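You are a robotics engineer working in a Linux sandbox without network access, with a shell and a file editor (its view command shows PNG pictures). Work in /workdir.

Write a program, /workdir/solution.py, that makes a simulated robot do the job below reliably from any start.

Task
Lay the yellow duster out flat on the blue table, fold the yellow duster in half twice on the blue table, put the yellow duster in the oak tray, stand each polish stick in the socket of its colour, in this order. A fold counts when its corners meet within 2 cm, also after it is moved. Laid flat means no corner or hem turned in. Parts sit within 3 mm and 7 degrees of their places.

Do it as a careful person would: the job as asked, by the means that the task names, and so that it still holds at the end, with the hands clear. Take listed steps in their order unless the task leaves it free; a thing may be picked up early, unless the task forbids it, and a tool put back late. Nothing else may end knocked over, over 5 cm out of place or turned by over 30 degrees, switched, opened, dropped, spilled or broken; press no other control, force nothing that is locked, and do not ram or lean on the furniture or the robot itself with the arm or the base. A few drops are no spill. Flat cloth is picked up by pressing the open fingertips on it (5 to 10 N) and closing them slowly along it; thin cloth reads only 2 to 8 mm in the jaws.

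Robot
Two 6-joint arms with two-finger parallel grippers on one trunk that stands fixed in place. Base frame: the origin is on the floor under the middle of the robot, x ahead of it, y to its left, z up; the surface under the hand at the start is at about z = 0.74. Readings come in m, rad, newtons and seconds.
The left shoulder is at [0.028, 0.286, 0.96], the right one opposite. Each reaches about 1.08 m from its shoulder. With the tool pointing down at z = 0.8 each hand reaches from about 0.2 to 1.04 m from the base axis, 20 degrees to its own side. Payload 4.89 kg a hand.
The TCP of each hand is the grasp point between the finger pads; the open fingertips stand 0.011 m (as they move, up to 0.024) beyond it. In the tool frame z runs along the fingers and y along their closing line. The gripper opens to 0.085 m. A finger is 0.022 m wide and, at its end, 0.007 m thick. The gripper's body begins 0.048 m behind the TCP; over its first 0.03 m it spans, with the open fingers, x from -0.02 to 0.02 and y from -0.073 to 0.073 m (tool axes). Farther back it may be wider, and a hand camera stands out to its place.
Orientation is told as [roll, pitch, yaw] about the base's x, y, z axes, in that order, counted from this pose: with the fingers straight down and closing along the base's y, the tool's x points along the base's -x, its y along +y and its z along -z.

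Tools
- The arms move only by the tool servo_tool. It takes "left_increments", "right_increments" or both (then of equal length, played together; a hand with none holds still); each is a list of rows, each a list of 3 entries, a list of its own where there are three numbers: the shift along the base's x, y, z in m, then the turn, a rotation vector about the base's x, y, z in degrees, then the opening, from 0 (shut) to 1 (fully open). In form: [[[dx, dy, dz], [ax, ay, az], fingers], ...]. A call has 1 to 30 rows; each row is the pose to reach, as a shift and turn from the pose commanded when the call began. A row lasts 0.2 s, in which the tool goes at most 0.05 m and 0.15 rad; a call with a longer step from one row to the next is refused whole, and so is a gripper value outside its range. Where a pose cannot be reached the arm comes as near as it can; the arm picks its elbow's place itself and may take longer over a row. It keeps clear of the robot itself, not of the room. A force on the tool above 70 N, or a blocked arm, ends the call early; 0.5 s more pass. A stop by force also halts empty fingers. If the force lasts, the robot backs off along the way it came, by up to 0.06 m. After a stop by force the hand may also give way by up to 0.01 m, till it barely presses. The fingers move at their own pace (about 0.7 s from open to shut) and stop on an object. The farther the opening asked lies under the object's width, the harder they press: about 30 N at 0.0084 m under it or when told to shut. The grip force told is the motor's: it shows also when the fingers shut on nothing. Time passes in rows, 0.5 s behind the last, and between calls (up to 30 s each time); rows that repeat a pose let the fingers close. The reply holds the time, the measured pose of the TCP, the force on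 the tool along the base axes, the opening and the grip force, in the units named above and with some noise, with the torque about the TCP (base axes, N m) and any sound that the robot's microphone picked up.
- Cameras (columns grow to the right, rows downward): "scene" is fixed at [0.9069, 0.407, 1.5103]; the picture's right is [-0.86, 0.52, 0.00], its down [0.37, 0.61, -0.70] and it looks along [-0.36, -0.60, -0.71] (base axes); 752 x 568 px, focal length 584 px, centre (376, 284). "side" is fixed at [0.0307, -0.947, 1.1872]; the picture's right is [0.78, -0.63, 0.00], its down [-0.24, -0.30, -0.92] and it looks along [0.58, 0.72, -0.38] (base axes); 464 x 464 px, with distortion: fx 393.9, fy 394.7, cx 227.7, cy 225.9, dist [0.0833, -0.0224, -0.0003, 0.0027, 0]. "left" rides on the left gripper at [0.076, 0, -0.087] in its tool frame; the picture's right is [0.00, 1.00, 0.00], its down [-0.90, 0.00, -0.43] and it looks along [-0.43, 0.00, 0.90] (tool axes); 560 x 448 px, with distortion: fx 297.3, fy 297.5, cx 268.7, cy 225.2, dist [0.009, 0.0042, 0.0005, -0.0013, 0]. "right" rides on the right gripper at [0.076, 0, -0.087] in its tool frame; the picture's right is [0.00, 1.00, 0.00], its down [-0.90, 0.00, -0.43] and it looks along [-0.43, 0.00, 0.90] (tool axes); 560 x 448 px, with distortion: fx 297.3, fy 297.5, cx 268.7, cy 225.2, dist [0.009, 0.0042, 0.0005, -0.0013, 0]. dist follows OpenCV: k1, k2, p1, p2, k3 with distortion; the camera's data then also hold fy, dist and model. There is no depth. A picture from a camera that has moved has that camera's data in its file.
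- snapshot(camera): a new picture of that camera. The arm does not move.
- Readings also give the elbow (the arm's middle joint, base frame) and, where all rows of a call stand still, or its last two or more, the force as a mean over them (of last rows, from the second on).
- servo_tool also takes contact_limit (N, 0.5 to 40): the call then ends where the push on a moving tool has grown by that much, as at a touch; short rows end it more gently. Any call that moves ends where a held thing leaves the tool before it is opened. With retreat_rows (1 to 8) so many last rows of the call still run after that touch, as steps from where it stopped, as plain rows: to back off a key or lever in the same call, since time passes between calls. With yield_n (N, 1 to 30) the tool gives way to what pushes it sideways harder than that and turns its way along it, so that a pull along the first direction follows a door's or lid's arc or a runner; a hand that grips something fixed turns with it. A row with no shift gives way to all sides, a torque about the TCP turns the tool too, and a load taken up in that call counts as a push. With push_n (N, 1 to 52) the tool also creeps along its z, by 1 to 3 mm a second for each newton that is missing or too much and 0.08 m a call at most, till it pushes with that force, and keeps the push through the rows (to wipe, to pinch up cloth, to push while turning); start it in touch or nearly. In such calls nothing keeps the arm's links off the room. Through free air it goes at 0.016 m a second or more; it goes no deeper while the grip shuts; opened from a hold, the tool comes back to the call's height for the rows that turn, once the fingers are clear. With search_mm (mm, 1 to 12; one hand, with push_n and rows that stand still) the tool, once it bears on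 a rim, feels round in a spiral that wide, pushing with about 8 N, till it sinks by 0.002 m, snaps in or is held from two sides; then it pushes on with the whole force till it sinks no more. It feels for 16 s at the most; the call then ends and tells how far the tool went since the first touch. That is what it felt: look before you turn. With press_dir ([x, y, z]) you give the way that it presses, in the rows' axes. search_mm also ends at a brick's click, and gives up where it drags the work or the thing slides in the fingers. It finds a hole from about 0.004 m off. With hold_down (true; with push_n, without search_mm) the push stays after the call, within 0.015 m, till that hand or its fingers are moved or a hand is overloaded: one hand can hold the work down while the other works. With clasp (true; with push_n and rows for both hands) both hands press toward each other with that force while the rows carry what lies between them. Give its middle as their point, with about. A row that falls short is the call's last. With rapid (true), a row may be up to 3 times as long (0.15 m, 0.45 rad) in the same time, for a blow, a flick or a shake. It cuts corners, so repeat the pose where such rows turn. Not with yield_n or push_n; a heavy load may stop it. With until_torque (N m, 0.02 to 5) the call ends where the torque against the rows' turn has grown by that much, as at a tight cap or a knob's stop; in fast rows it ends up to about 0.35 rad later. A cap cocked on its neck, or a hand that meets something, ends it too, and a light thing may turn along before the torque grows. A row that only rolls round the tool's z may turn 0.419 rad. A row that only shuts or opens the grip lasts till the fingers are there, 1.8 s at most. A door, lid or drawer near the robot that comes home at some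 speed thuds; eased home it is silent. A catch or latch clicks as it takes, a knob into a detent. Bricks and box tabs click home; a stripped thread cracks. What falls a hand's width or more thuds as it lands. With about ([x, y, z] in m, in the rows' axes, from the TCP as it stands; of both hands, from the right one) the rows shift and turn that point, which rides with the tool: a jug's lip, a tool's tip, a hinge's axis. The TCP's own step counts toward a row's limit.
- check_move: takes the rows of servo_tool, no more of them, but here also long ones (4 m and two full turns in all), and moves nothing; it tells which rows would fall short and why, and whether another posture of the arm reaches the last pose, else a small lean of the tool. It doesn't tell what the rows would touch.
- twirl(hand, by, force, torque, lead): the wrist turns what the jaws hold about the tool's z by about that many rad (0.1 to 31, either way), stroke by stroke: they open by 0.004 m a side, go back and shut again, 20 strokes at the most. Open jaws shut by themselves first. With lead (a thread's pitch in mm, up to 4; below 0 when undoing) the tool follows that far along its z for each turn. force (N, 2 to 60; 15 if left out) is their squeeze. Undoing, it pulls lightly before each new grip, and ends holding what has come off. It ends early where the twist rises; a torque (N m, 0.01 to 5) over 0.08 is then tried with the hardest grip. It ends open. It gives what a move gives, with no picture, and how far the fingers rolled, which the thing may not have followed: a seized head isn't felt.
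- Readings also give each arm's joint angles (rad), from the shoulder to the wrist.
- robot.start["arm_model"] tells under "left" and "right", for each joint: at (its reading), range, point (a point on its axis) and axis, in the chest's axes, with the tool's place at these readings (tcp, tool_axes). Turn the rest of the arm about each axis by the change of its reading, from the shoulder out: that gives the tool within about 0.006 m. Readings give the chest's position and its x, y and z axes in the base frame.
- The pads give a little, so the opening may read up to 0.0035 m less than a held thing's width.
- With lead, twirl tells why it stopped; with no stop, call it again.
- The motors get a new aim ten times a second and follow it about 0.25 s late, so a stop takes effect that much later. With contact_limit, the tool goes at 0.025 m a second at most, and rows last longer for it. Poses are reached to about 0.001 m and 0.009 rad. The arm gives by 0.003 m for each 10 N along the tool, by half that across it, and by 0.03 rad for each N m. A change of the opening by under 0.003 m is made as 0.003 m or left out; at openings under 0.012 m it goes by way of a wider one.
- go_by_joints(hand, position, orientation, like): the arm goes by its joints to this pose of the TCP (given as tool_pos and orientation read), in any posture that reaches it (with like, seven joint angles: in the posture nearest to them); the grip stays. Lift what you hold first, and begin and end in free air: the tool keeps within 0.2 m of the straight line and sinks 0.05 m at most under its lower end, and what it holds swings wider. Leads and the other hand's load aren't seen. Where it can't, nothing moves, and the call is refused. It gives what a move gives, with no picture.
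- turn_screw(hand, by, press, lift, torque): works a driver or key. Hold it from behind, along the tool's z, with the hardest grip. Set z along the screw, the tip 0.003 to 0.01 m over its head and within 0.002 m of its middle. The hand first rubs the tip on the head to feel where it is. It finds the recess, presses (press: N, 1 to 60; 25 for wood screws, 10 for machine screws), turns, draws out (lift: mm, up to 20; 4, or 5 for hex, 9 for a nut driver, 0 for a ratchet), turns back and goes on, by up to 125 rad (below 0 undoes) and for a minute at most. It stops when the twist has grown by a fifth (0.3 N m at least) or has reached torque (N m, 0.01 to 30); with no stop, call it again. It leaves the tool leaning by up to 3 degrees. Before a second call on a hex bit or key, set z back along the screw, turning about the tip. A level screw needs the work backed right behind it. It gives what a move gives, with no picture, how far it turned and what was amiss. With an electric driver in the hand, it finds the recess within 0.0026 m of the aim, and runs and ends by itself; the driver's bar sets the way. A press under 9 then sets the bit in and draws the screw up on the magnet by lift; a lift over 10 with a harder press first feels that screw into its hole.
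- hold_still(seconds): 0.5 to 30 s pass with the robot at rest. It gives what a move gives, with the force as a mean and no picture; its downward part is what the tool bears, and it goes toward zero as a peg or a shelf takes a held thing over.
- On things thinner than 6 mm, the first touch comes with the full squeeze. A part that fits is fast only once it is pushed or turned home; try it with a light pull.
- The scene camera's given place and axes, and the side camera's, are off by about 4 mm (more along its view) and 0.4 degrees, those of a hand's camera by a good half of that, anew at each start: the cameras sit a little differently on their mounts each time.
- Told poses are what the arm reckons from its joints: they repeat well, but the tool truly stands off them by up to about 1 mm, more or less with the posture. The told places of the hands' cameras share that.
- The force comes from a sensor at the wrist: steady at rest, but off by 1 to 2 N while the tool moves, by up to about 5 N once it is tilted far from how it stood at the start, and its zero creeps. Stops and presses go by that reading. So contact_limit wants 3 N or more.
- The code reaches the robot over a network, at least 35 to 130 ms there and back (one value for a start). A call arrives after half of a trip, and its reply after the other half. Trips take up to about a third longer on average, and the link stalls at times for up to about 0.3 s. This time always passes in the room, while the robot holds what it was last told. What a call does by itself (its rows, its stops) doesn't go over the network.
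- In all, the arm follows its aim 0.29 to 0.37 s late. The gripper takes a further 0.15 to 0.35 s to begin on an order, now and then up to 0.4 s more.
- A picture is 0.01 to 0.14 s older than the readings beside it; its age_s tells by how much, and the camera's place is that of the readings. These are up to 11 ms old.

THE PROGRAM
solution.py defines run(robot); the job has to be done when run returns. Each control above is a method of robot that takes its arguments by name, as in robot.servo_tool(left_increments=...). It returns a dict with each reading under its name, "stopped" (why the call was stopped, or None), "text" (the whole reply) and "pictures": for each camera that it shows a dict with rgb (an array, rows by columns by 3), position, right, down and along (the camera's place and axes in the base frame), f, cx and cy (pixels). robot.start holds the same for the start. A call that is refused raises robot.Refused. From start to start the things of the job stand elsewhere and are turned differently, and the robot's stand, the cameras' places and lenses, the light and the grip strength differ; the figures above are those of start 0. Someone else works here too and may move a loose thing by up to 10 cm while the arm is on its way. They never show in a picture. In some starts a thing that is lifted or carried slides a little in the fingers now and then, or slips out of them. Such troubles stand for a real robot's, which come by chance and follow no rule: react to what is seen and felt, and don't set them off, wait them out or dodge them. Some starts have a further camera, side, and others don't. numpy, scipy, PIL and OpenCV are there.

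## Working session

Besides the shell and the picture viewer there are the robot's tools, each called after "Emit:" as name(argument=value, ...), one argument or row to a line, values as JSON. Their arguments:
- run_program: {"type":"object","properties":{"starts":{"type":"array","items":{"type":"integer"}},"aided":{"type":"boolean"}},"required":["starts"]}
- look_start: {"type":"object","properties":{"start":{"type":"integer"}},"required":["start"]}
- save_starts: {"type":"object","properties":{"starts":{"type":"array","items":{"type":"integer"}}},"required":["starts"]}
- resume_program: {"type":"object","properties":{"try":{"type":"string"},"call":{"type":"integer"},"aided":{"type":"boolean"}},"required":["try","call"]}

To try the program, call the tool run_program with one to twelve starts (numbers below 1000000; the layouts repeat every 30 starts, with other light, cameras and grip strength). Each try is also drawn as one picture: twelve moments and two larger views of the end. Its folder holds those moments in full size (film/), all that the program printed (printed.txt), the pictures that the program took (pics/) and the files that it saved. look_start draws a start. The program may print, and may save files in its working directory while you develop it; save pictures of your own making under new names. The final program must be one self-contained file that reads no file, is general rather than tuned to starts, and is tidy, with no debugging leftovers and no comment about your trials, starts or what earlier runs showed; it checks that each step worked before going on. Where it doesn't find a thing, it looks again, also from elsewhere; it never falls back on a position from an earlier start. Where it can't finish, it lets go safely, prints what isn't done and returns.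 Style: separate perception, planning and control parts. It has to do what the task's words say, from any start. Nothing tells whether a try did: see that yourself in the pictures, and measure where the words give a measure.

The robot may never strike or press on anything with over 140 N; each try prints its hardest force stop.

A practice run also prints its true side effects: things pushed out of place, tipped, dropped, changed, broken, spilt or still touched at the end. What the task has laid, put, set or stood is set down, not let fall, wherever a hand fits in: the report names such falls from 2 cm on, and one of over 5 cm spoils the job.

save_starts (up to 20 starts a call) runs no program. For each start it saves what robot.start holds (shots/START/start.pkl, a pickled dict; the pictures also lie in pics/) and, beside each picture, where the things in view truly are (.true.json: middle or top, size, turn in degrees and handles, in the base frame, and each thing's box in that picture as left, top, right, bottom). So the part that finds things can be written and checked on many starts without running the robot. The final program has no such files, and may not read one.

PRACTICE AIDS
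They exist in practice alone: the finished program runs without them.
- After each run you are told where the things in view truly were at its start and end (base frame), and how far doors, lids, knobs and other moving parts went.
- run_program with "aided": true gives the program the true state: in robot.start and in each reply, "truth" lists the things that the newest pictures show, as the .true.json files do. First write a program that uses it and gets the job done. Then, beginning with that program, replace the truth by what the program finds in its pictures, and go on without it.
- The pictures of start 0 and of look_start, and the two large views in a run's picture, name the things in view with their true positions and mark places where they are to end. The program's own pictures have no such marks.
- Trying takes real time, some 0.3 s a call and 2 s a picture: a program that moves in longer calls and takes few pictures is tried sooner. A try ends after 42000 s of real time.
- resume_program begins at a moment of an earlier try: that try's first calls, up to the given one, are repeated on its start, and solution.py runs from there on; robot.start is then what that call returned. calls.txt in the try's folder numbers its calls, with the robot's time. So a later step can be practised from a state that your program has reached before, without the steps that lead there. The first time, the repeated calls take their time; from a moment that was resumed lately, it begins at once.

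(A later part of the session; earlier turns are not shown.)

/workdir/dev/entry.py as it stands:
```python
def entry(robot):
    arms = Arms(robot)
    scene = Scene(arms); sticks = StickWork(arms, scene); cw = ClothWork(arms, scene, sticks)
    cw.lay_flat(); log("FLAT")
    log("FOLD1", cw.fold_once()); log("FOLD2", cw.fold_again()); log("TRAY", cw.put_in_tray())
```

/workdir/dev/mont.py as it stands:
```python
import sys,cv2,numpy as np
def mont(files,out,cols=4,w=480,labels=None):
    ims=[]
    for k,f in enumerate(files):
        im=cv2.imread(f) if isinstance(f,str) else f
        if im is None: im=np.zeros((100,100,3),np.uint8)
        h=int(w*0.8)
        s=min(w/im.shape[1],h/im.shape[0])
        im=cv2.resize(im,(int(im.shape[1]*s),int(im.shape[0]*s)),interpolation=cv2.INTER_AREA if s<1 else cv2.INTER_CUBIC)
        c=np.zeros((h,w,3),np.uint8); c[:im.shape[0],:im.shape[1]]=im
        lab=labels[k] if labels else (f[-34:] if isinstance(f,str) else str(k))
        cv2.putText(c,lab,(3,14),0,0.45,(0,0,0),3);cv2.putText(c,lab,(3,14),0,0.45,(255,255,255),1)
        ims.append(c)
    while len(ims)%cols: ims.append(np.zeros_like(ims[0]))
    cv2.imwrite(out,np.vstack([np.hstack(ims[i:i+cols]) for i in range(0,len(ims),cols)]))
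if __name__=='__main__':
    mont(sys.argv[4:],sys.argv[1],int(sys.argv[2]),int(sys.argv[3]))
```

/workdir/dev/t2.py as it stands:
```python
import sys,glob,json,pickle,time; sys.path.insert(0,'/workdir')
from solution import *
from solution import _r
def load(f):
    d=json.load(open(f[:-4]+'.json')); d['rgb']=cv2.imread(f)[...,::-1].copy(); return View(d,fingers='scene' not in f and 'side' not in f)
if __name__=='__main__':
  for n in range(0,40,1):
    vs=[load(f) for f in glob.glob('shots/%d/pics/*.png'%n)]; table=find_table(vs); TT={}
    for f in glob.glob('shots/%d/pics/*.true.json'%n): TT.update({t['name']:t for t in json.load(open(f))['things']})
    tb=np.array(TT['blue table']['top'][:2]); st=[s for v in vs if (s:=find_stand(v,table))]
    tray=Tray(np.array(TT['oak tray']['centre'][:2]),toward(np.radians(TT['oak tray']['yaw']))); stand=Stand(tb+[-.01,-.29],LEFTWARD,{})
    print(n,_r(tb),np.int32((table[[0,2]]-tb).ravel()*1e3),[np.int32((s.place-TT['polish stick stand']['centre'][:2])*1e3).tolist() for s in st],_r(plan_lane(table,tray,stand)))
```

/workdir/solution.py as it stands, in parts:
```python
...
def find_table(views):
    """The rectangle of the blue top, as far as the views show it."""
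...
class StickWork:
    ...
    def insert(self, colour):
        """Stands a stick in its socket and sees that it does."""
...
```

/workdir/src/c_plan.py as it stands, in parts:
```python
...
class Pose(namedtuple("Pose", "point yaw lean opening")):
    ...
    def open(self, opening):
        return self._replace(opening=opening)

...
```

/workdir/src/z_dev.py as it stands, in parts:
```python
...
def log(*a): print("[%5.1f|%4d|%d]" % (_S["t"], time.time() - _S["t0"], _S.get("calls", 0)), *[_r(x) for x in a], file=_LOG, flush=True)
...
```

Emit:
run_program(
  starts=[0,1,3,4,6,7,8,9,10,11],
  aided=true,
)

```text
start 0: the program ran to its end; ended at 625 s after 270 calls; force stops 0; side effects: none; picture: runs/028_start0/film.png
truly, at the start (base frame, m): yellow duster middle [0.487, -0.053, 0.76], its own corners [[0.517, 0.044, 0.742], [0.574, -0.115, 0.741], [0.405, -0.068, 0.77], [0.454, 0.042, 0.741]], 35% lying open; blue table top [0.698, -0.255, 0.74], turned -90.0 degrees; duster tray top [0.517, -0.584, 0.745], turned -97.0 degrees; red polish stick middle [0.795, 0.106, 0.77], turned 141.0 degrees; white polish stick middle [0.885, -0.003, 0.77], turned 74.0 degrees; green polish stick middle [0.699, 0.087, 0.77], turned -125.0 degrees; blue polish stick middle [0.632, 0.179, 0.77], turned -30.0 degrees; polish stick stand middle [0.688, -0.545, 0.754], turned -90.0 degrees; oak tray middle [0.517, -0.584, 0.754], turned -97.0 degrees
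truly, at the end (base frame, m): yellow duster middle [0.666, -0.072, 0.743], its own corners [[0.717, 0.063, 0.743], [0.821, -0.192, 0.743], [0.526, -0.217, 0.741], [0.531, 0.079, 0.742]], 86% lying open; blue table top [0.698, -0.255, 0.74], turned -90.0 degrees; duster tray top [0.517, -0.584, 0.745], turned -97.0 degrees; red polish stick middle [0.548, 0.255, 0.77], turned 58.0 degrees; white polish stick middle [0.926, -0.305, 0.77], turned 74.0 degrees; green polish stick middle [0.468, 0.255, 0.77], turned -124.0 degrees; blue polish stick middle [0.683, 0.295, 0.77], turned -31.0 degrees

start 1: the program ran to its end; ended at 507 s after 203 calls; force stops 0; side effects: none; picture: runs/028_start1/film.png
truly, at the start (base frame, m): yellow duster middle [0.486, 0.227, 0.758], its own corners [[0.535, 0.279, 0.741], [0.533, 0.14, 0.741], [0.447, 0.232, 0.782], [0.448, 0.306, 0.741]], 35% lying open; blue table top [0.648, -0.055, 0.74], turned -90.0 degrees; duster tray top [0.464, -0.326, 0.745], turned -95.0 degrees; red polish stick middle [0.619, 0.07, 0.77], turned -119.0 degrees; white polish stick middle [0.634, 0.364, 0.77], turned -109.0 degrees; green polish stick middle [0.709, 0.196, 0.77], turned -141.0 degrees; blue polish stick middle [0.727, 0.38, 0.77], turned 157.0 degrees; oak tray middle [0.464, -0.326, 0.754], turned -95.0 degrees; polish stick stand middle [0.638, -0.345, 0.754], turned -90.0 degrees
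truly, at the end (base frame, m): yellow duster middle [0.663, 0.046, 0.744], its own corners [[0.798, 0.128, 0.741], [0.783, -0.081, 0.741], [0.526, -0.091, 0.741], [0.526, 0.089, 0.743]], 73% lying open; blue table top [0.648, -0.055, 0.74], turned -90.0 degrees; duster tray top [0.464, -0.326, 0.745], turned -95.0 degrees; red polish stick middle [0.873, -0.215, 0.77], turned -119.0 degrees; white polish stick middle [0.634, 0.364, 0.77], turned -109.0 degrees; green polish stick middle [0.874, 0.266, 0.77], turned -141.0 degrees; blue polish stick middle [0.727, 0.38, 0.77], turned 157.0 degrees; oak tray middle [0.464, -0.326, 0.754], turned -95.0 degrees; polish stick stand middle [0.638, -0.345, 0.754], turned -90.0 degrees

start 3: the program ran to its end; ended at 524 s after 210 calls; force stops 0; side effects: none; picture: runs/028_start3/film.png
truly, at the start (base frame, m): yellow duster middle [0.432, 0.181, 0.759], its own corners [[0.487, 0.233, 0.741], [0.461, 0.085, 0.741], [0.419, 0.15, 0.766], [0.421, 0.258, 0.751]], 30% lying open; blue table top [0.648, -0.055, 0.74], turned -90.0 degrees; duster tray top [0.452, -0.393, 0.745], turned -81.0 degrees; red polish stick middle [0.74, 0.219, 0.77], turned -138.0 degrees; white polish stick middle [0.717, 0.046, 0.77], turned 5.0 degrees; green polish stick middle [0.536, 0.004, 0.77], turned 135.0 degrees; blue polish stick middle [0.681, 0.404, 0.77], turned 15.0 degrees; polish stick stand middle [0.638, -0.345, 0.754], turned -90.0 degrees; oak tray middle [0.452, -0.393, 0.754], turned -81.0 degrees
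truly, at the end (base frame, m): yellow duster middle [0.575, -0.003, 0.742], its own corners [[0.43, -0.149, 0.741], [0.437, 0.143, 0.741], [0.712, 0.143, 0.741], [0.725, -0.146, 0.749]], 97% lying open; blue table top [0.648, -0.055, 0.74], turned -90.0 degrees; duster tray top [0.452, -0.393, 0.745], turned -81.0 degrees; red polish stick middle [0.544, 0.319, 0.77], turned -140.0 degrees; white polish stick middle [0.878, -0.201, 0.77], turned 10.0 degrees; green polish stick middle [0.861, -0.28, 0.77], turned 135.0 degrees; blue polish stick middle [0.681, 0.404, 0.77], turned 15.0 degrees

start 4: the program ran to its end; ended at 523 s after 214 calls; force stops 0; side effects: none; picture: runs/028_start4/film.png
truly, at the start (base frame, m): yellow duster middle [0.487, 0.126, 0.759], its own corners [[0.518, 0.198, 0.741], [0.55, 0.06, 0.741], [0.439, 0.122, 0.789], [0.442, 0.207, 0.741]], 31% lying open; blue table top [0.698, -0.155, 0.74], turned -90.0 degrees; duster tray top [0.5, -0.491, 0.745], turned -81.0 degrees; red polish stick middle [0.719, -0.041, 0.77], turned -43.0 degrees; white polish stick middle [0.745, 0.277, 0.77], turned -23.0 degrees; green polish stick middle [0.696, 0.098, 0.77], turned -79.0 degrees; blue polish stick middle [0.638, 0.259, 0.77], turned 176.0 degrees; polish stick stand middle [0.688, -0.445, 0.754], turned -90.0 degrees; oak tray middle [0.5, -0.491, 0.754], turned -81.0 degrees
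truly, at the end (base frame, m): yellow duster middle [0.626, -0.001, 0.741], its own corners [[0.481, -0.149, 0.743], [0.775, -0.143, 0.745], [0.773, 0.145, 0.744], [0.479, 0.146, 0.741]], 100% lying open; blue table top [0.698, -0.155, 0.74], turned -90.0 degrees; duster tray top [0.5, -0.491, 0.745], turned -81.0 degrees; red polish stick middle [0.909, -0.225, 0.77], turned -42.0 degrees; white polish stick middle [0.745, 0.277, 0.77], turned -23.0 degrees; green polish stick middle [0.472, 0.354, 0.77], turned -79.0 degrees; blue polish stick middle [0.552, 0.314, 0.77], turned 175.0 degrees; oak tray middle [0.5, -0.491, 0.754], turned -81.0 degrees; polish stick stand middle [0.688, -0.445, 0.754], turned -90.0 degrees

start 6: the program ran to its end; ended at 526 s after 218 calls; force stops 0; side effects: none; picture: runs/028_start6/film.png
truly, at the start (base frame, m): yellow duster middle [0.568, 0.044, 0.756], its own corners [[0.621, 0.098, 0.741], [0.632, -0.036, 0.741], [0.514, 0.046, 0.778], [0.523, 0.112, 0.741]], 36% lying open; blue table top [0.748, -0.255, 0.74], turned -90.0 degrees; duster tray top [0.546, -0.588, 0.745], turned -83.0 degrees; red polish stick middle [0.815, 0.075, 0.77], turned 67.0 degrees; white polish stick middle [0.733, -0.109, 0.77], turned 145.0 degrees; green polish stick middle [0.815, 0.162, 0.77], turned -101.0 degrees; blue polish stick middle [0.854, -0.148, 0.77], turned -138.0 degrees; oak tray middle [0.546, -0.588, 0.754], turned -83.0 degrees; polish stick stand middle [0.738, -0.545, 0.754], turned -90.0 degrees
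truly, at the end (base frame, m): yellow duster middle [0.692, -0.058, 0.743], its own corners [[0.564, -0.21, 0.741], [0.748, -0.174, 0.742], [0.763, 0.079, 0.743], [0.554, 0.082, 0.748]], 80% lying open; blue table top [0.748, -0.255, 0.74], turned -90.0 degrees; duster tray top [0.546, -0.588, 0.745], turned -83.0 degrees; red polish stick middle [0.545, 0.265, 0.77], turned 67.0 degrees; white polish stick middle [0.623, -0.376, 0.77], turned 145.0 degrees; green polish stick middle [0.623, 0.265, 0.77], turned -101.0 degrees; blue polish stick middle [0.865, -0.377, 0.77], turned -139.0 degrees

start 7: the program ran to its end; ended at 225 s after 103 calls; force stops 2, the hardest at 114 N; side effects: none; picture: runs/028_start7/film.png
truly, at the start (base frame, m): yellow duster middle [0.457, -0.038, 0.758], its own corners [[0.504, 0.024, 0.741], [0.554, -0.11, 0.741], [0.399, -0.036, 0.769], [0.425, 0.025, 0.741]], 37% lying open; blue table top [0.698, -0.255, 0.74], turned -90.0 degrees; duster tray top [0.494, -0.584, 0.745], turned -91.0 degrees; red polish stick middle [0.799, 0.127, 0.77], turned -10.0 degrees; white polish stick middle [0.709, 0.073, 0.77], turned 19.0 degrees; green polish stick middle [0.603, -0.162, 0.77], turned -111.0 degrees; blue polish stick middle [0.788, -0.123, 0.77], turned -132.0 degrees; polish stick stand middle [0.688, -0.545, 0.754], turned -90.0 degrees; oak tray middle [0.494, -0.584, 0.754], turned -91.0 degrees
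truly, at the end (base frame, m): yellow duster middle [0.457, -0.038, 0.758], its own corners [[0.504, 0.024, 0.741], [0.554, -0.11, 0.741], [0.399, -0.036, 0.769], [0.425, 0.025, 0.741]], 37% lying open; blue table top [0.698, -0.255, 0.74], turned -90.0 degrees; duster tray top [0.494, -0.584, 0.745], turned -91.0 degrees; red polish stick middle [0.799, 0.127, 0.77], turned -10.0 degrees; white polish stick middle [0.768, 0.055, 0.77], turned 18.0 degrees; green polish stick middle [0.773, -0.206, 0.77], turned -110.0 degrees; blue polish stick middle [0.788, -0.123, 0.77], turned -132.0 degrees

start 8: the program ran to its end; ended at 451 s after 190 calls; force stops 0; side effects: none; picture: runs/028_start8/film.png
truly, at the start (base frame, m): yellow duster middle [0.553, 0.042, 0.758], its own corners [[0.574, 0.115, 0.741], [0.627, -0.013, 0.741], [0.491, 0.038, 0.755], [0.489, 0.105, 0.741]], 33% lying open; blue table top [0.698, -0.205, 0.74], turned -90.0 degrees; duster tray top [0.501, -0.458, 0.745], turned -93.0 degrees; red polish stick middle [0.786, 0.289, 0.77], turned -77.0 degrees; white polish stick middle [0.661, 0.022, 0.77], turned -160.0 degrees; green polish stick middle [0.81, 0.171, 0.77], turned -92.0 degrees; blue polish stick middle [0.704, 0.213, 0.77], turned 83.0 degrees; polish stick stand middle [0.688, -0.495, 0.754], turned -90.0 degrees; oak tray middle [0.501, -0.458, 0.754], turned -93.0 degrees
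truly, at the end (base frame, m): yellow duster middle [0.807, 0.002, 0.749], its own corners [[0.726, -0.033, 0.744], [0.825, -0.153, 0.741], [0.846, -0.09, 0.741], [0.816, 0.117, 0.775]], 44% lying open; blue table top [0.698, -0.205, 0.74], turned -90.0 degrees; duster tray top [0.501, -0.458, 0.745], turned -93.0 degrees; red polish stick middle [0.775, 0.32, 0.77], turned -77.0 degrees; white polish stick middle [0.935, -0.28, 0.77], turned -160.0 degrees; green polish stick middle [0.475, 0.36, 0.77], turned -92.0 degrees; blue polish stick middle [0.536, 0.32, 0.77], turned 83.0 degrees; oak tray middle [0.501, -0.458, 0.754], turned -93.0 degrees; polish stick stand middle [0.688, -0.495, 0.754], turned -90.0 degrees

start 9: the program ran to its end; ended at 352 s after 138 calls; force stops 0; side effects: none; picture: runs/028_start9/film.png
truly, at the start (base frame, m): yellow duster middle [0.514, 0.476, 0.758], its own corners [[0.536, 0.554, 0.754], [0.572, 0.415, 0.741], [0.406, 0.351, 0.741], [0.458, 0.565, 0.741]], 41% lying open; blue table top [0.698, 0.195, 0.74], turned -90.0 degrees; duster tray top [0.509, -0.141, 0.745], turned -100.0 degrees; red polish stick middle [0.852, 0.6, 0.77], turned 2.0 degrees; white polish stick middle [0.744, 0.233, 0.77], turned -39.0 degrees; green polish stick middle [0.81, 0.359, 0.77], turned -38.0 degrees; blue polish stick middle [0.791, 0.465, 0.77], turned -89.0 degrees; polish stick stand middle [0.688, -0.095, 0.754], turned -90.0 degrees; oak tray middle [0.509, -0.141, 0.754], turned -100.0 degrees
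truly, at the end (base frame, m): yellow duster middle [0.746, 0.34, 0.748], its own corners [[0.698, 0.42, 0.745], [0.825, 0.363, 0.759], [0.665, 0.251, 0.741], [0.705, 0.183, 0.762]], 37% lying open; blue table top [0.698, 0.195, 0.74], turned -90.0 degrees; duster tray top [0.509, -0.141, 0.745], turned -100.0 degrees; red polish stick middle [0.852, 0.6, 0.77], turned 2.0 degrees; white polish stick middle [0.907, 0.226, 0.77], turned -39.0 degrees; green polish stick middle [0.933, 0.305, 0.77], turned -37.0 degrees; blue polish stick middle [0.79, 0.565, 0.77], turned -89.0 degrees; lantern plinth middle [0.618, -0.59, 0.808], turned -90.0 degrees

start 10: the program ran to its end; ended at 491 s after 193 calls; force stops 0; side effects: none; picture: runs/028_start10/film.png
truly, at the start (base frame, m): yellow duster middle [0.633, 0.203, 0.764], its own corners [[0.65, 0.272, 0.741], [0.691, 0.135, 0.741], [0.575, 0.206, 0.778], [0.588, 0.288, 0.744]], 26% lying open; blue table top [0.848, -0.055, 0.74], turned -90.0 degrees; duster tray top [0.652, -0.297, 0.745], turned -81.0 degrees; red polish stick middle [0.805, 0.35, 0.77], turned -160.0 degrees; white polish stick middle [1.008, 0.146, 0.77], turned 67.0 degrees; green polish stick middle [0.831, 0.082, 0.77], turned 168.0 degrees; blue polish stick middle [0.842, 0.143, 0.77], turned -59.0 degrees; oak tray middle [0.652, -0.297, 0.754], turned -81.0 degrees
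truly, at the end (base frame, m): yellow duster middle [0.801, 0.052, 0.743], its own corners [[0.857, 0.18, 0.743], [0.671, 0.198, 0.742], [0.668, -0.095, 0.742], [0.849, -0.058, 0.742]], 79% lying open; blue table top [0.848, -0.055, 0.74], turned -90.0 degrees; duster tray top [0.652, -0.297, 0.745], turned -81.0 degrees; red polish stick middle [0.805, 0.35, 0.77], turned -160.0 degrees; white polish stick middle [1.003, 0.376, 0.77], turned 67.0 degrees; green polish stick middle [0.743, 0.395, 0.77], turned 169.0 degrees; blue polish stick middle [0.879, 0.374, 0.77], turned -54.0 degrees

start 11: the program ran to its end; ended at 523 s after 202 calls; force stops 0; side effects: none; picture: runs/028_start11/film.png
truly, at the start (base frame, m): yellow duster middle [0.544, 0.212, 0.758], its own corners [[0.595, 0.286, 0.741], [0.6, 0.121, 0.741], [0.495, 0.213, 0.758], [0.495, 0.284, 0.741]], 33% lying open; blue table top [0.748, -0.105, 0.74], turned -90.0 degrees; duster tray top [0.555, -0.443, 0.745], turned -73.0 degrees; red polish stick middle [0.86, 0.02, 0.77], turned 94.0 degrees; white polish stick middle [0.809, 0.068, 0.77], turned -47.0 degrees; green polish stick middle [0.734, 0.153, 0.77], turned 41.0 degrees; blue polish stick middle [0.891, 0.157, 0.77], turned 19.0 degrees; oak tray middle [0.555, -0.443, 0.754], turned -73.0 degrees; polish stick stand middle [0.738, -0.395, 0.754], turned -90.0 degrees
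truly, at the end (base frame, m): yellow duster middle [0.681, 0.007, 0.743], its own corners [[0.738, -0.142, 0.742], [0.739, 0.128, 0.743], [0.558, 0.165, 0.741], [0.538, -0.128, 0.741]], 80% lying open; blue table top [0.748, -0.105, 0.74], turned -90.0 degrees; duster tray top [0.555, -0.443, 0.745], turned -73.0 degrees; red polish stick middle [0.93, -0.314, 0.77], turned 93.0 degrees; white polish stick middle [0.85, -0.314, 0.77], turned -47.0 degrees; green polish stick middle [0.449, 0.365, 0.77], turned 41.0 degrees; blue polish stick middle [0.89, 0.325, 0.77], turned 19.0 degrees; oak tray middle [0.555, -0.443, 0.754], turned -73.0 degrees
```

```bash
cd /workdir; cat > dev/seq.py <<'E'
import sys,re,glob
for d in sorted(glob.glob('runs/%s_start*'%sys.argv[1]),key=lambda d:int(d.split('start')[1])):
    out=[]
    for l in open(d+'/log.txt'):
        if m:=re.search(r'true open ([\d.]+)',l): out.append('%d'%(float(m[1])*100))
        elif 'LIFT' in l: out.append(('A' if 'over' in l else 'B') if 'left' in l and 'right' in l else 'one')
        elif m:=re.search(r'\] span ([\d.]+)',l): out.append('(%d)'%(float(m[1])*100))
        elif '] slide' in l: out.append('s')
        elif 'STOP' in l: out.append('!'+('slip' if 'left the tool' in l else 'search' if 'sank' in l else 'STOP'))
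        elif 'SHORT' in l: out.append('!short')
        elif m:=re.search(r'\] (FLAT|FOLD\d \w+|TRAY \w+|TROUBLE.*|DONE.*)',l): out.append(m[1])
        elif re.search(r'Error|Trouble:',l): out.append(l.strip()[:70])
    o=[x for i,x in enumerate(out) if i==0 or x!=out[i-1]]
    print(d.split('_')[1],' '.join(o))
E
python3 dev/seq.py 028; python3 dev/mont.py v/a.jpg 8 235 $(ls runs/028_start0/c*.jpg | tail -n 16) $(ls runs/028_start4/c*.jpg | tail -n 16)
```

```text
start0 35 !slip !short !slip 35 B (30) 54 A (19) 79 s 80 A (18) 76 s 75 B (24) 79 s 80 B (23) 74 s 85 B (25) 76 s 86 A (18) 78 s 79 A (18) 76 s 86 <run_path>.Trouble: the duster could not be laid flat
start1 35 B (27) 49 B (28) 59 A (17) 72 A (18) 69 B (18) 73 B (25) 77 s 78 A (17) 77 s 80 B (20) 73 <run_path>.Trouble: the duster could not be laid flat
start3 30 B (24) 45 !slip 45 A (15) 32 B (23) 37 A (31) 53 A (16) 62 A (18) 71 B (19) 71 B (24) 85 s 97 <run_path>.Trouble: the duster could not be laid flat
start4 31 B (21) 37 one 27 B (27) 72 A (18) 69 A (17) 70 A (16) 78 s 78 B (22) 76 s 88 B (26) 89 s 100 <run_path>.Trouble: the duster could not be laid flat
start6 36 B (30) 46 A (14) 74 s 82 A (17) 79 s 82 A (18) 78 s 81 A (17) 78 s 79 A (18) 78 s 80 A (18) 81 s 81 A (17) 79 s 80 <run_path>.Trouble: the duster could not be laid flat
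start7 37 one 37 one !STOP 37 one 37 one 37 one 37 one 37 one !STOP 37 one 37 <run_path>.Trouble: the duster could not be laid flat
start8 33 one 33 B (28) 48 A (16) 42 A (26) 33 B (33) 39 one 49 A (25) 44 B 44 <run_path>.Trouble: the duster could not be laid flat
start9 41 one 35 one 19 one 56 one 53 one 32 one 41 one 41 one 37 <run_path>.Trouble: the duster could not be laid flat
start10 26 !slip 26 one 28 one 51 B (19) !short 66 A (14) 71 A (18) 76 s 78 A (18) 78 s 79 A (18) 76 s 79 A (18) 76 s 79 <run_path>.Trouble: the duster could not be laid flat
start11 33 B 38 B (21) 61 A (20) 51 B !slip (39) 44 one 42 A (26) 33 A (18) 61 A (18) 80 s 80 <run_path>.Trouble: the duster could not be laid flat
```

View /workdir/v/a.jpg

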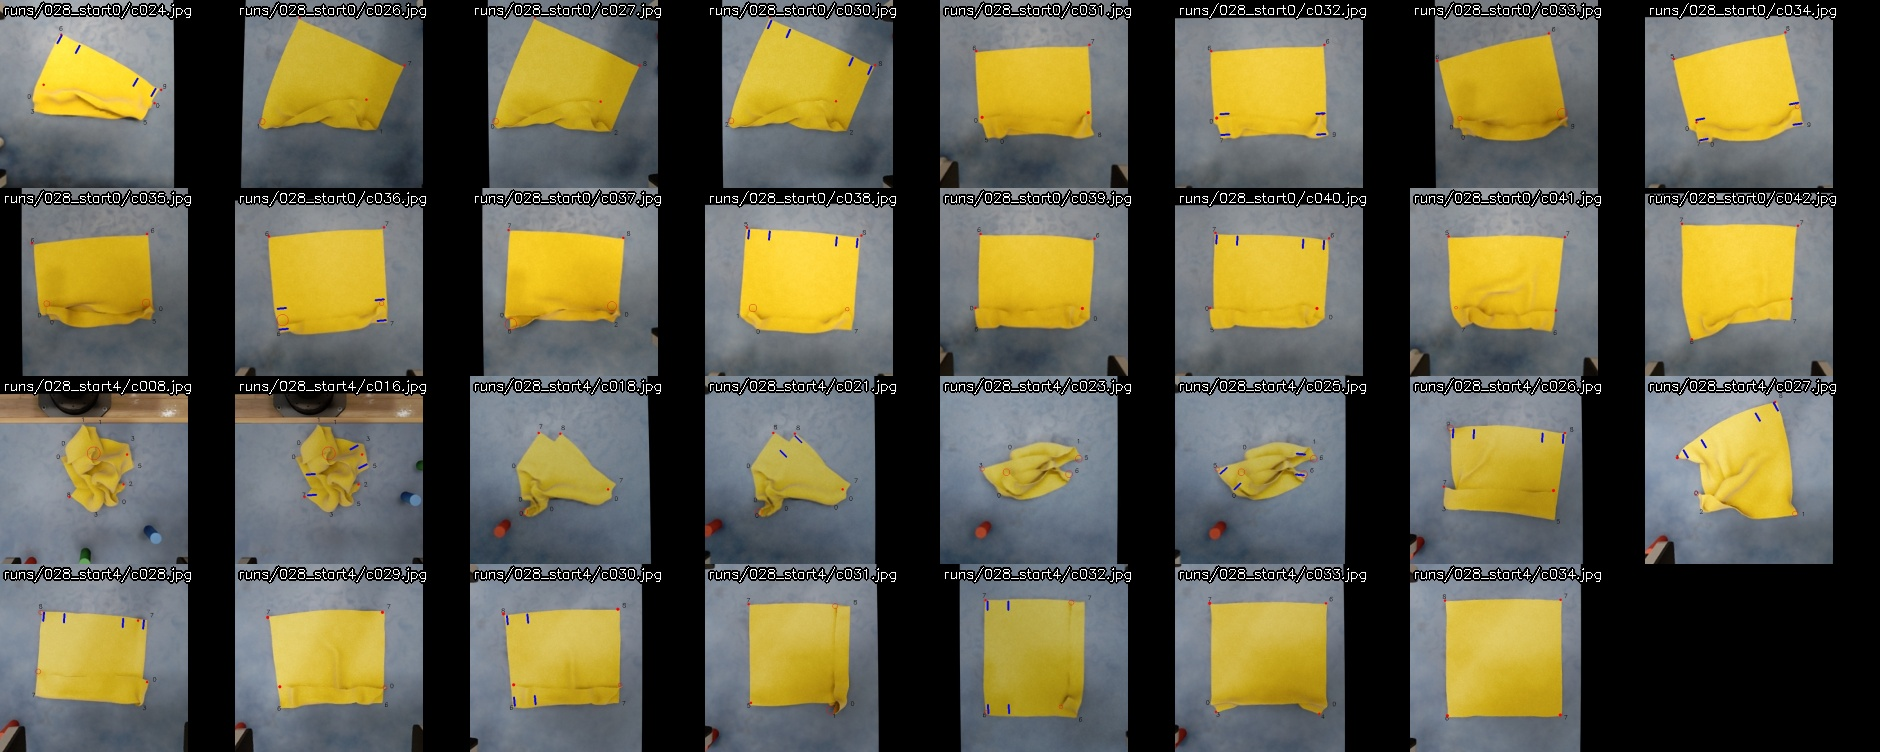

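```bash
cd /workdir
f(){ cut -c1-$2 runs/$1/log.txt | sed 's/^\[ *\([0-9]*\)\.[0-9]|[ 0-9]*|\([0-9]*\)\]/[\1|\2]/; s/, / /g' | grep -v "true open"; }; f 028_start7 150 | sed -n 1,24p; echo; f 028_start9 130 | grep -E "^\[[0-9|]*\] \[|LIFT" | head -4;  f 028_start11 150 | grep -B3 -A2 "left the tool"; f 028_start3 150 | grep -B3 -A2 "left the tool"; f 028_start0 170 | grep -B2 -A1 SHORT; python3 dev/mont.py v/a.jpg 8 235 $(ls runs/028_start8/c*.jpg | tail -n 8) $(ls runs/028_start11/c*.jpg | tail -n 10 | head -8) $(ls runs/028_start9/c*.jpg | tail -n 8) $(ls runs/028_start7/c*.jpg | head -3)
```

```text
[23|15] stick blue [[0.786 -0.126] None 0.951] [[0.788 -0.123 0.77] 0]
[34|21] table [[0.225 -0.89] [1.045 0.355]] tray [[0.491 -0.587] [1.0 -0.016]] stand [0.687 -0.547] {'red': [[0.795 0.128] None 0.93
[34|21] [0.225 0.45 -0.07]
[36|23] CLOTH pic12 cover 1.11 rect 659 x 330 fill 0.45 whole 1 sides [125 657 121 657] diag [667 669] blunt [1 0 1 0] ang [90 90 90,
[40|25] stick white [[0.71 0.076] None 0.933] [[0.709 0.073 0.77] 0]
[40|25] shift white left [[0.71 0.076 0.773] 0.0 [0.0 -0.0] 0.046] [0.77 0.055] 0.006
[47|28] grasp left 0.026 31.7
[50|30] set down [0.248 0.152 0.2]
[54|34] stick white [[0.77 0.058] None 0.928] [[0.768 0.055 0.77] 0]
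[59|36] stick green [[0.599 -0.16] None 0.962] [[0.603 -0.162 0.77] 0]
[59|36] shift green right [[0.599 -0.16 0.773] 0.0 [0.0 -0.0] 0.046] [0.77 -0.205] 0.006
[67|39] grasp right 0.026 31.5
[71|41] set down [-0.148 -0.352 0.5]
[75|45] stick green [[0.77 -0.203] None 0.948] [[0.773 -0.206 0.77] 0]
[78|47] CLOTH pic17 cover 1.11 rect 658 x 330 fill 0.44 whole 1 sides [125 657 121 656] diag [667 669] blunt [1 0 0 0] ang [90 90 92,
[78|47] LIFT  {'left': [[0.326 0.278] -1.571 0.0]}
[90|50] pinch [['left' 0.0 24.8]]
[96|54] CLOTH pic18 cover 1.11 rect 658 x 329 fill 0.45 whole 1 sides [123 658 121 657] diag [668 669] blunt [0 0 1 1] ang [90 90 90,
[96|54] LIFT  {'right': [[0.341 -0.321] 0.0 0.0]}
[109|57] STOP row 15 (right hand): the force on the tool passed its limit at 114 N (the readi
[109|57] pinch [['right' 0.0 25.4]]
[115|61] CLOTH pic19 cover 1.12 rect 658 x 331 fill 0.44 whole 1 sides [123 657 121 656] diag [668 669] blunt [0 0 1 0] ang [90 90 93,
[115|61] LIFT  {'left': [[0.327 0.276] -1.571 0.0]}
[126|64] pinch [['left' 0.0 25.8]]

[23|14] [0.365 0.45 0.24]
[85|51] LIFT  {'left': [[0.448 0.543] -0.504 0.0]}
[143|73] LIFT  {'left': [[0.672 0.316] 0.616 0.0]}
[178|84] LIFT  {'left': [[0.716 0.361] 0.558 0.0]}
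[275|111] again right 0.007 10.7
[277|112] again right 0.002 5.9
[278|113] again left 0.002 20.6
[287|115] STOP row 2 (right hand): the held thing left the tool
[289|116] span 0.39 [[0.002 -0.3] [0.0 0.6]]
[307|125] CLOTH pic25 cover 0.43 rect 350 x 189 fill 0.56 whole 1 sides [15 344 74 307] diag [312 342] blunt [6 2 1 6] ang [62 121 120
[148|77] stick white [[0.859 -0.037] None 0.972] [[0.858 -0.04 0.77] 0]
[148|77] shift white right [[0.859 -0.037 0.773] 0.0 [0.0 -0.0] 0.046] [0.88 -0.2] 0.078
[157|80] grasp right 0.026 34.6
[160|81] STOP row 12 (right hand): the held thing left the tool
[168|87] stick white [[0.877 -0.202] None 0.962] [[0.878 -0.201 0.77] 0]
[169|89] stick green [[0.86 -0.123] None 0.953] [[0.861 -0.12 0.77] 0]
[56|38] stick red [[0.736 0.157] [0.995 -0.103] 0.954] [[0.739 0.16 0.753] 90]
[63|41] grasp left 0.026 29.8
[67|42] SHORT [['left' [0.727 0.158 0.846] [0.718 0.149 0.794]]]
[71|43] set down [0.2 1.126 1.287]
```

View /workdir/v/a.jpg

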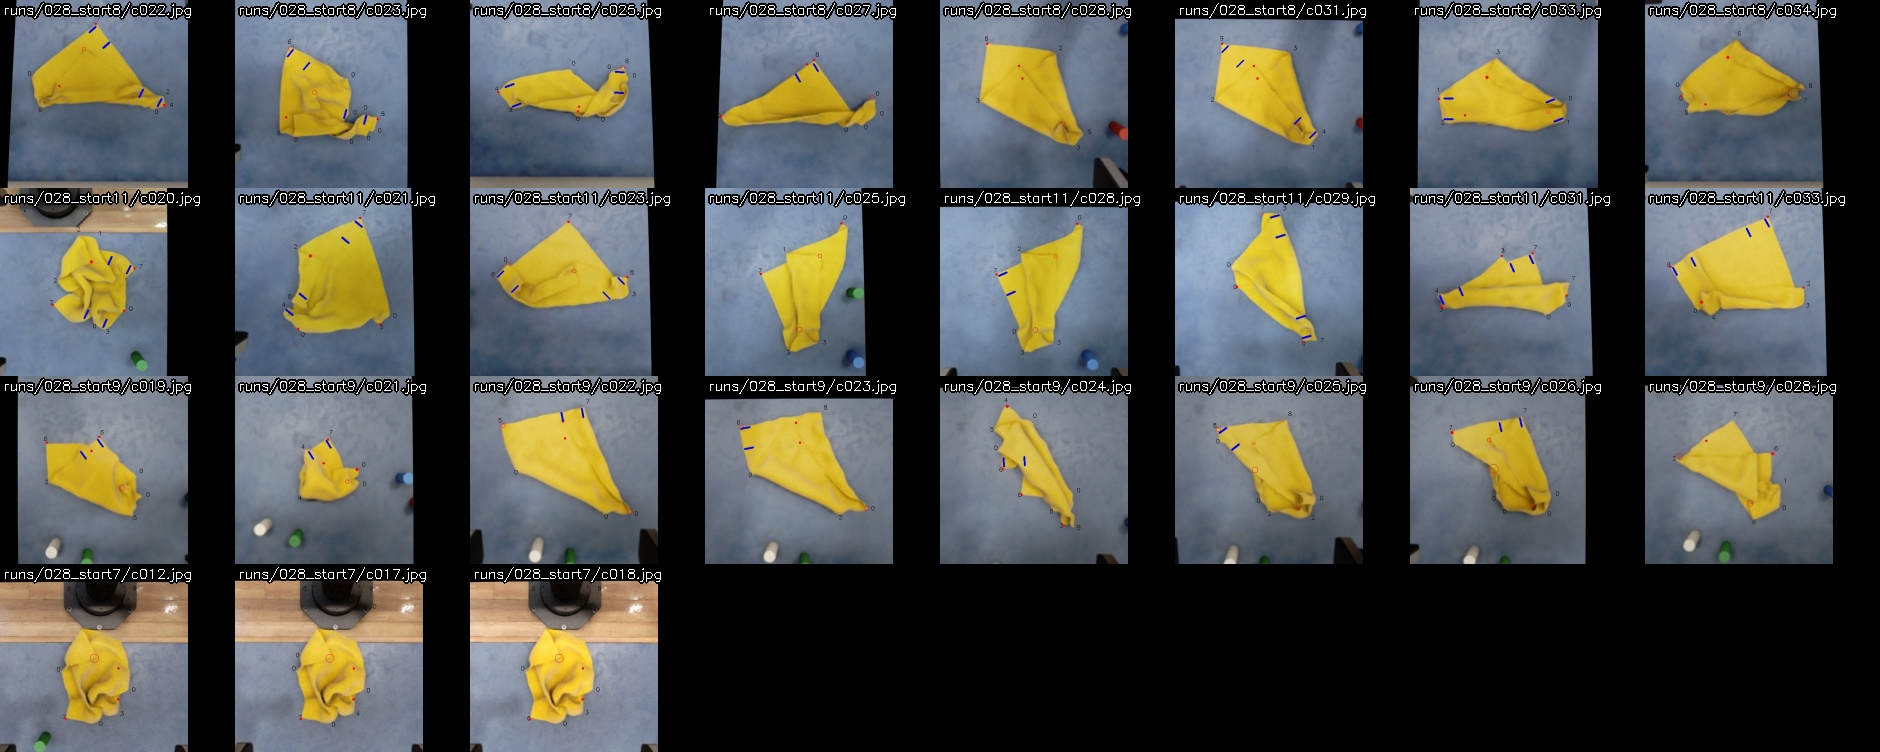

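```bash
cd /workdir && cat > dev/t5.py <<'E'
import sys,glob,json,time,pickle; sys.path.insert(0,'/workdir'); sys.path.insert(0,'/workdir/dev')
from solution import *
from solution import _r
from t2 import load
TB={}
for n in range(30):
    for f in glob.glob('shots/%d/pics/*.true.json'%n):
        for t in json.load(open(f))['things']:
            if t['name']=='blue table': TB[n]=np.array(t['top'][:2])
def start_of(d): return int(d.split('start')[1])
if __name__=='__main__':
  for d in sorted(glob.glob('runs/02[48]_start*')):
    n=start_of(d); first=[load(f) for f in glob.glob('shots/%d/pics/*.png'%n)]; vs=[load(f) for f in sorted(glob.glob(d+'/p00[1-4]*.png'))]
    tb=TB[n%30]; tr=np.array([tb-[.34,.605],tb+[.34,.605]])
    print(d[5:],[np.int32((find_table(v)[[0,2]]-tr).ravel()*1e3).tolist() for v in (first,vs,first+vs)])
E
python3 dev/t5.py | sed 's/, / /g'; python3 - <<'E'
import sys,glob; sys.path[:0]=['/workdir','/workdir/dev']
from t5 import *
out=[]
for f in sorted(glob.glob('runs/028_start7/p00[14]*.png'))+glob.glob('shots/7/pics/*scene.png')+['runs/028_start7/p012_left.png']:
    v=load(f); im=cv2.imread(f); m=im.copy(); m[v.masks['table']]=(255,0,0); out.append(cv2.resize(np.vstack([im,m]),(420,670)))
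cv2.imwrite('v/a.jpg',np.hstack(out))
E
```

```text
024_start0 [[22 -9 12 0] [32 105 7 5] [22 -9 12 5]]
024_start1 [[2 -19 2 5] [12 -5 7 5] [2 -19 7 5]]
024_start3 [[7 55 2 5] [17 -5 2 5] [7 -5 2 5]]
024_start4 [[7 -10 2 10] [17 104 7 10] [7 -10 2 10]]
024_start5 [[7 -40 17 10] [22 80 7 10] [7 -40 17 10]]
024_start6 [[12 60 12 20] [27 160 7 5] [12 60 12 20]]
028_start0 [[22 -9 12 0] [32 99 7 5] [22 -9 12 5]]
028_start1 [[2 -19 2 5] [17 -5 7 5] [2 -19 7 5]]
028_start10 [[7 190 12 5] [22 -9 7 5] [7 -9 12 5]]
028_start11 [[-2 0 7 30] [12 -10 7 5] [-2 -10 7 30]]
028_start3 [[7 55 2 5] [17 -5 2 5] [7 -5 2 5]]
028_start4 [[7 -10 2 10] [17 104 7 10] [7 -10 7 10]]
028_start6 [[12 60 12 20] [27 160 7 5] [12 60 12 20]]
028_start7 [[-132 -29 7 5] [7 89 2 5] [-132 -29 7 5]]
028_start8 [[12 -15 32 25] [32 105 7 4] [12 -15 32 25]]
028_start9 [[7 25 7 4] [22 -9 7 4] [7 -9 7 4]]Traceback (most recent call last):
  File "<stdin>", line 5, in <module>
  File "/workdir/dev/t2.py", line 5, in load
    d=json.load(open(f[:-4]+'.json')); d['rgb']=cv2.imread(f)[...,::-1].copy(); return View(d,fingers='scene' not in f and 'side' not in f)
                ~~~~^^^^^^^^^^^^^^^^
FileNotFoundError: [Errno 2] No such file or directory: 'runs/028_start7/p012_left.json'
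```

View /workdir/v/a.jpg

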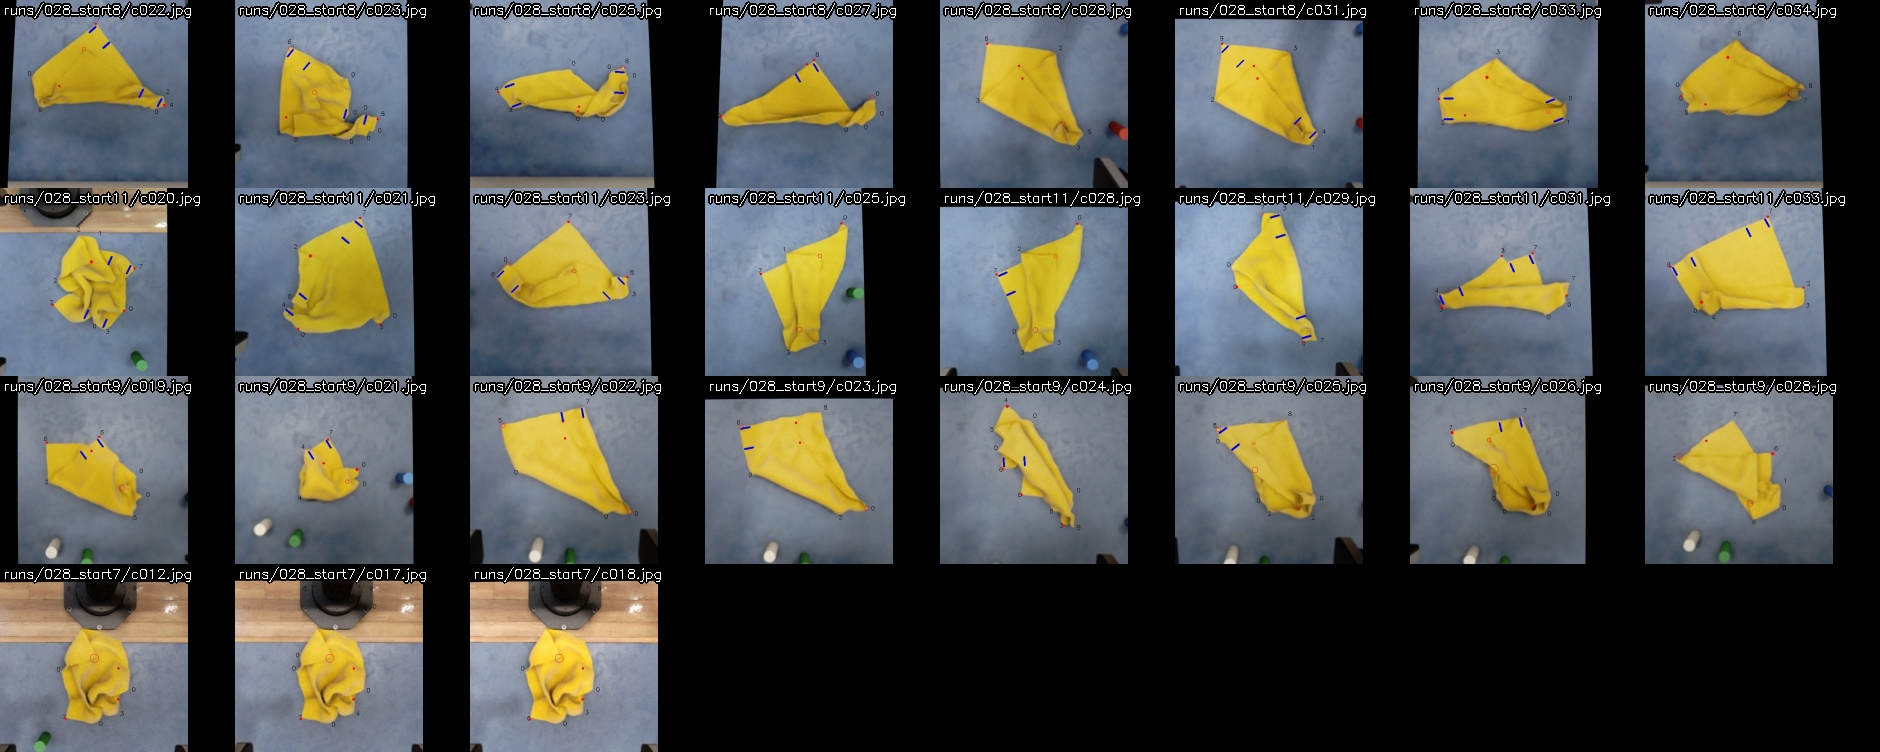

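```bash
cd /workdir && python3 - <<'E'
import sys,glob; sys.path[:0]=['/workdir','/workdir/dev']
from t5 import *
out=[]
for f in sorted(glob.glob('runs/028_start7/p001*.png'))+glob.glob('shots/7/pics/*.png')+glob.glob('runs/028_start7/p012*.png'):
    v=load(f); im=cv2.imread(f); m=im.copy(); m[v.masks['table']]=(255,0,0); out.append(cv2.resize(np.vstack([im,m]),(330,520)))
cv2.imwrite('v/a.jpg',np.hstack(out))
E
```

```text
(no output)
```

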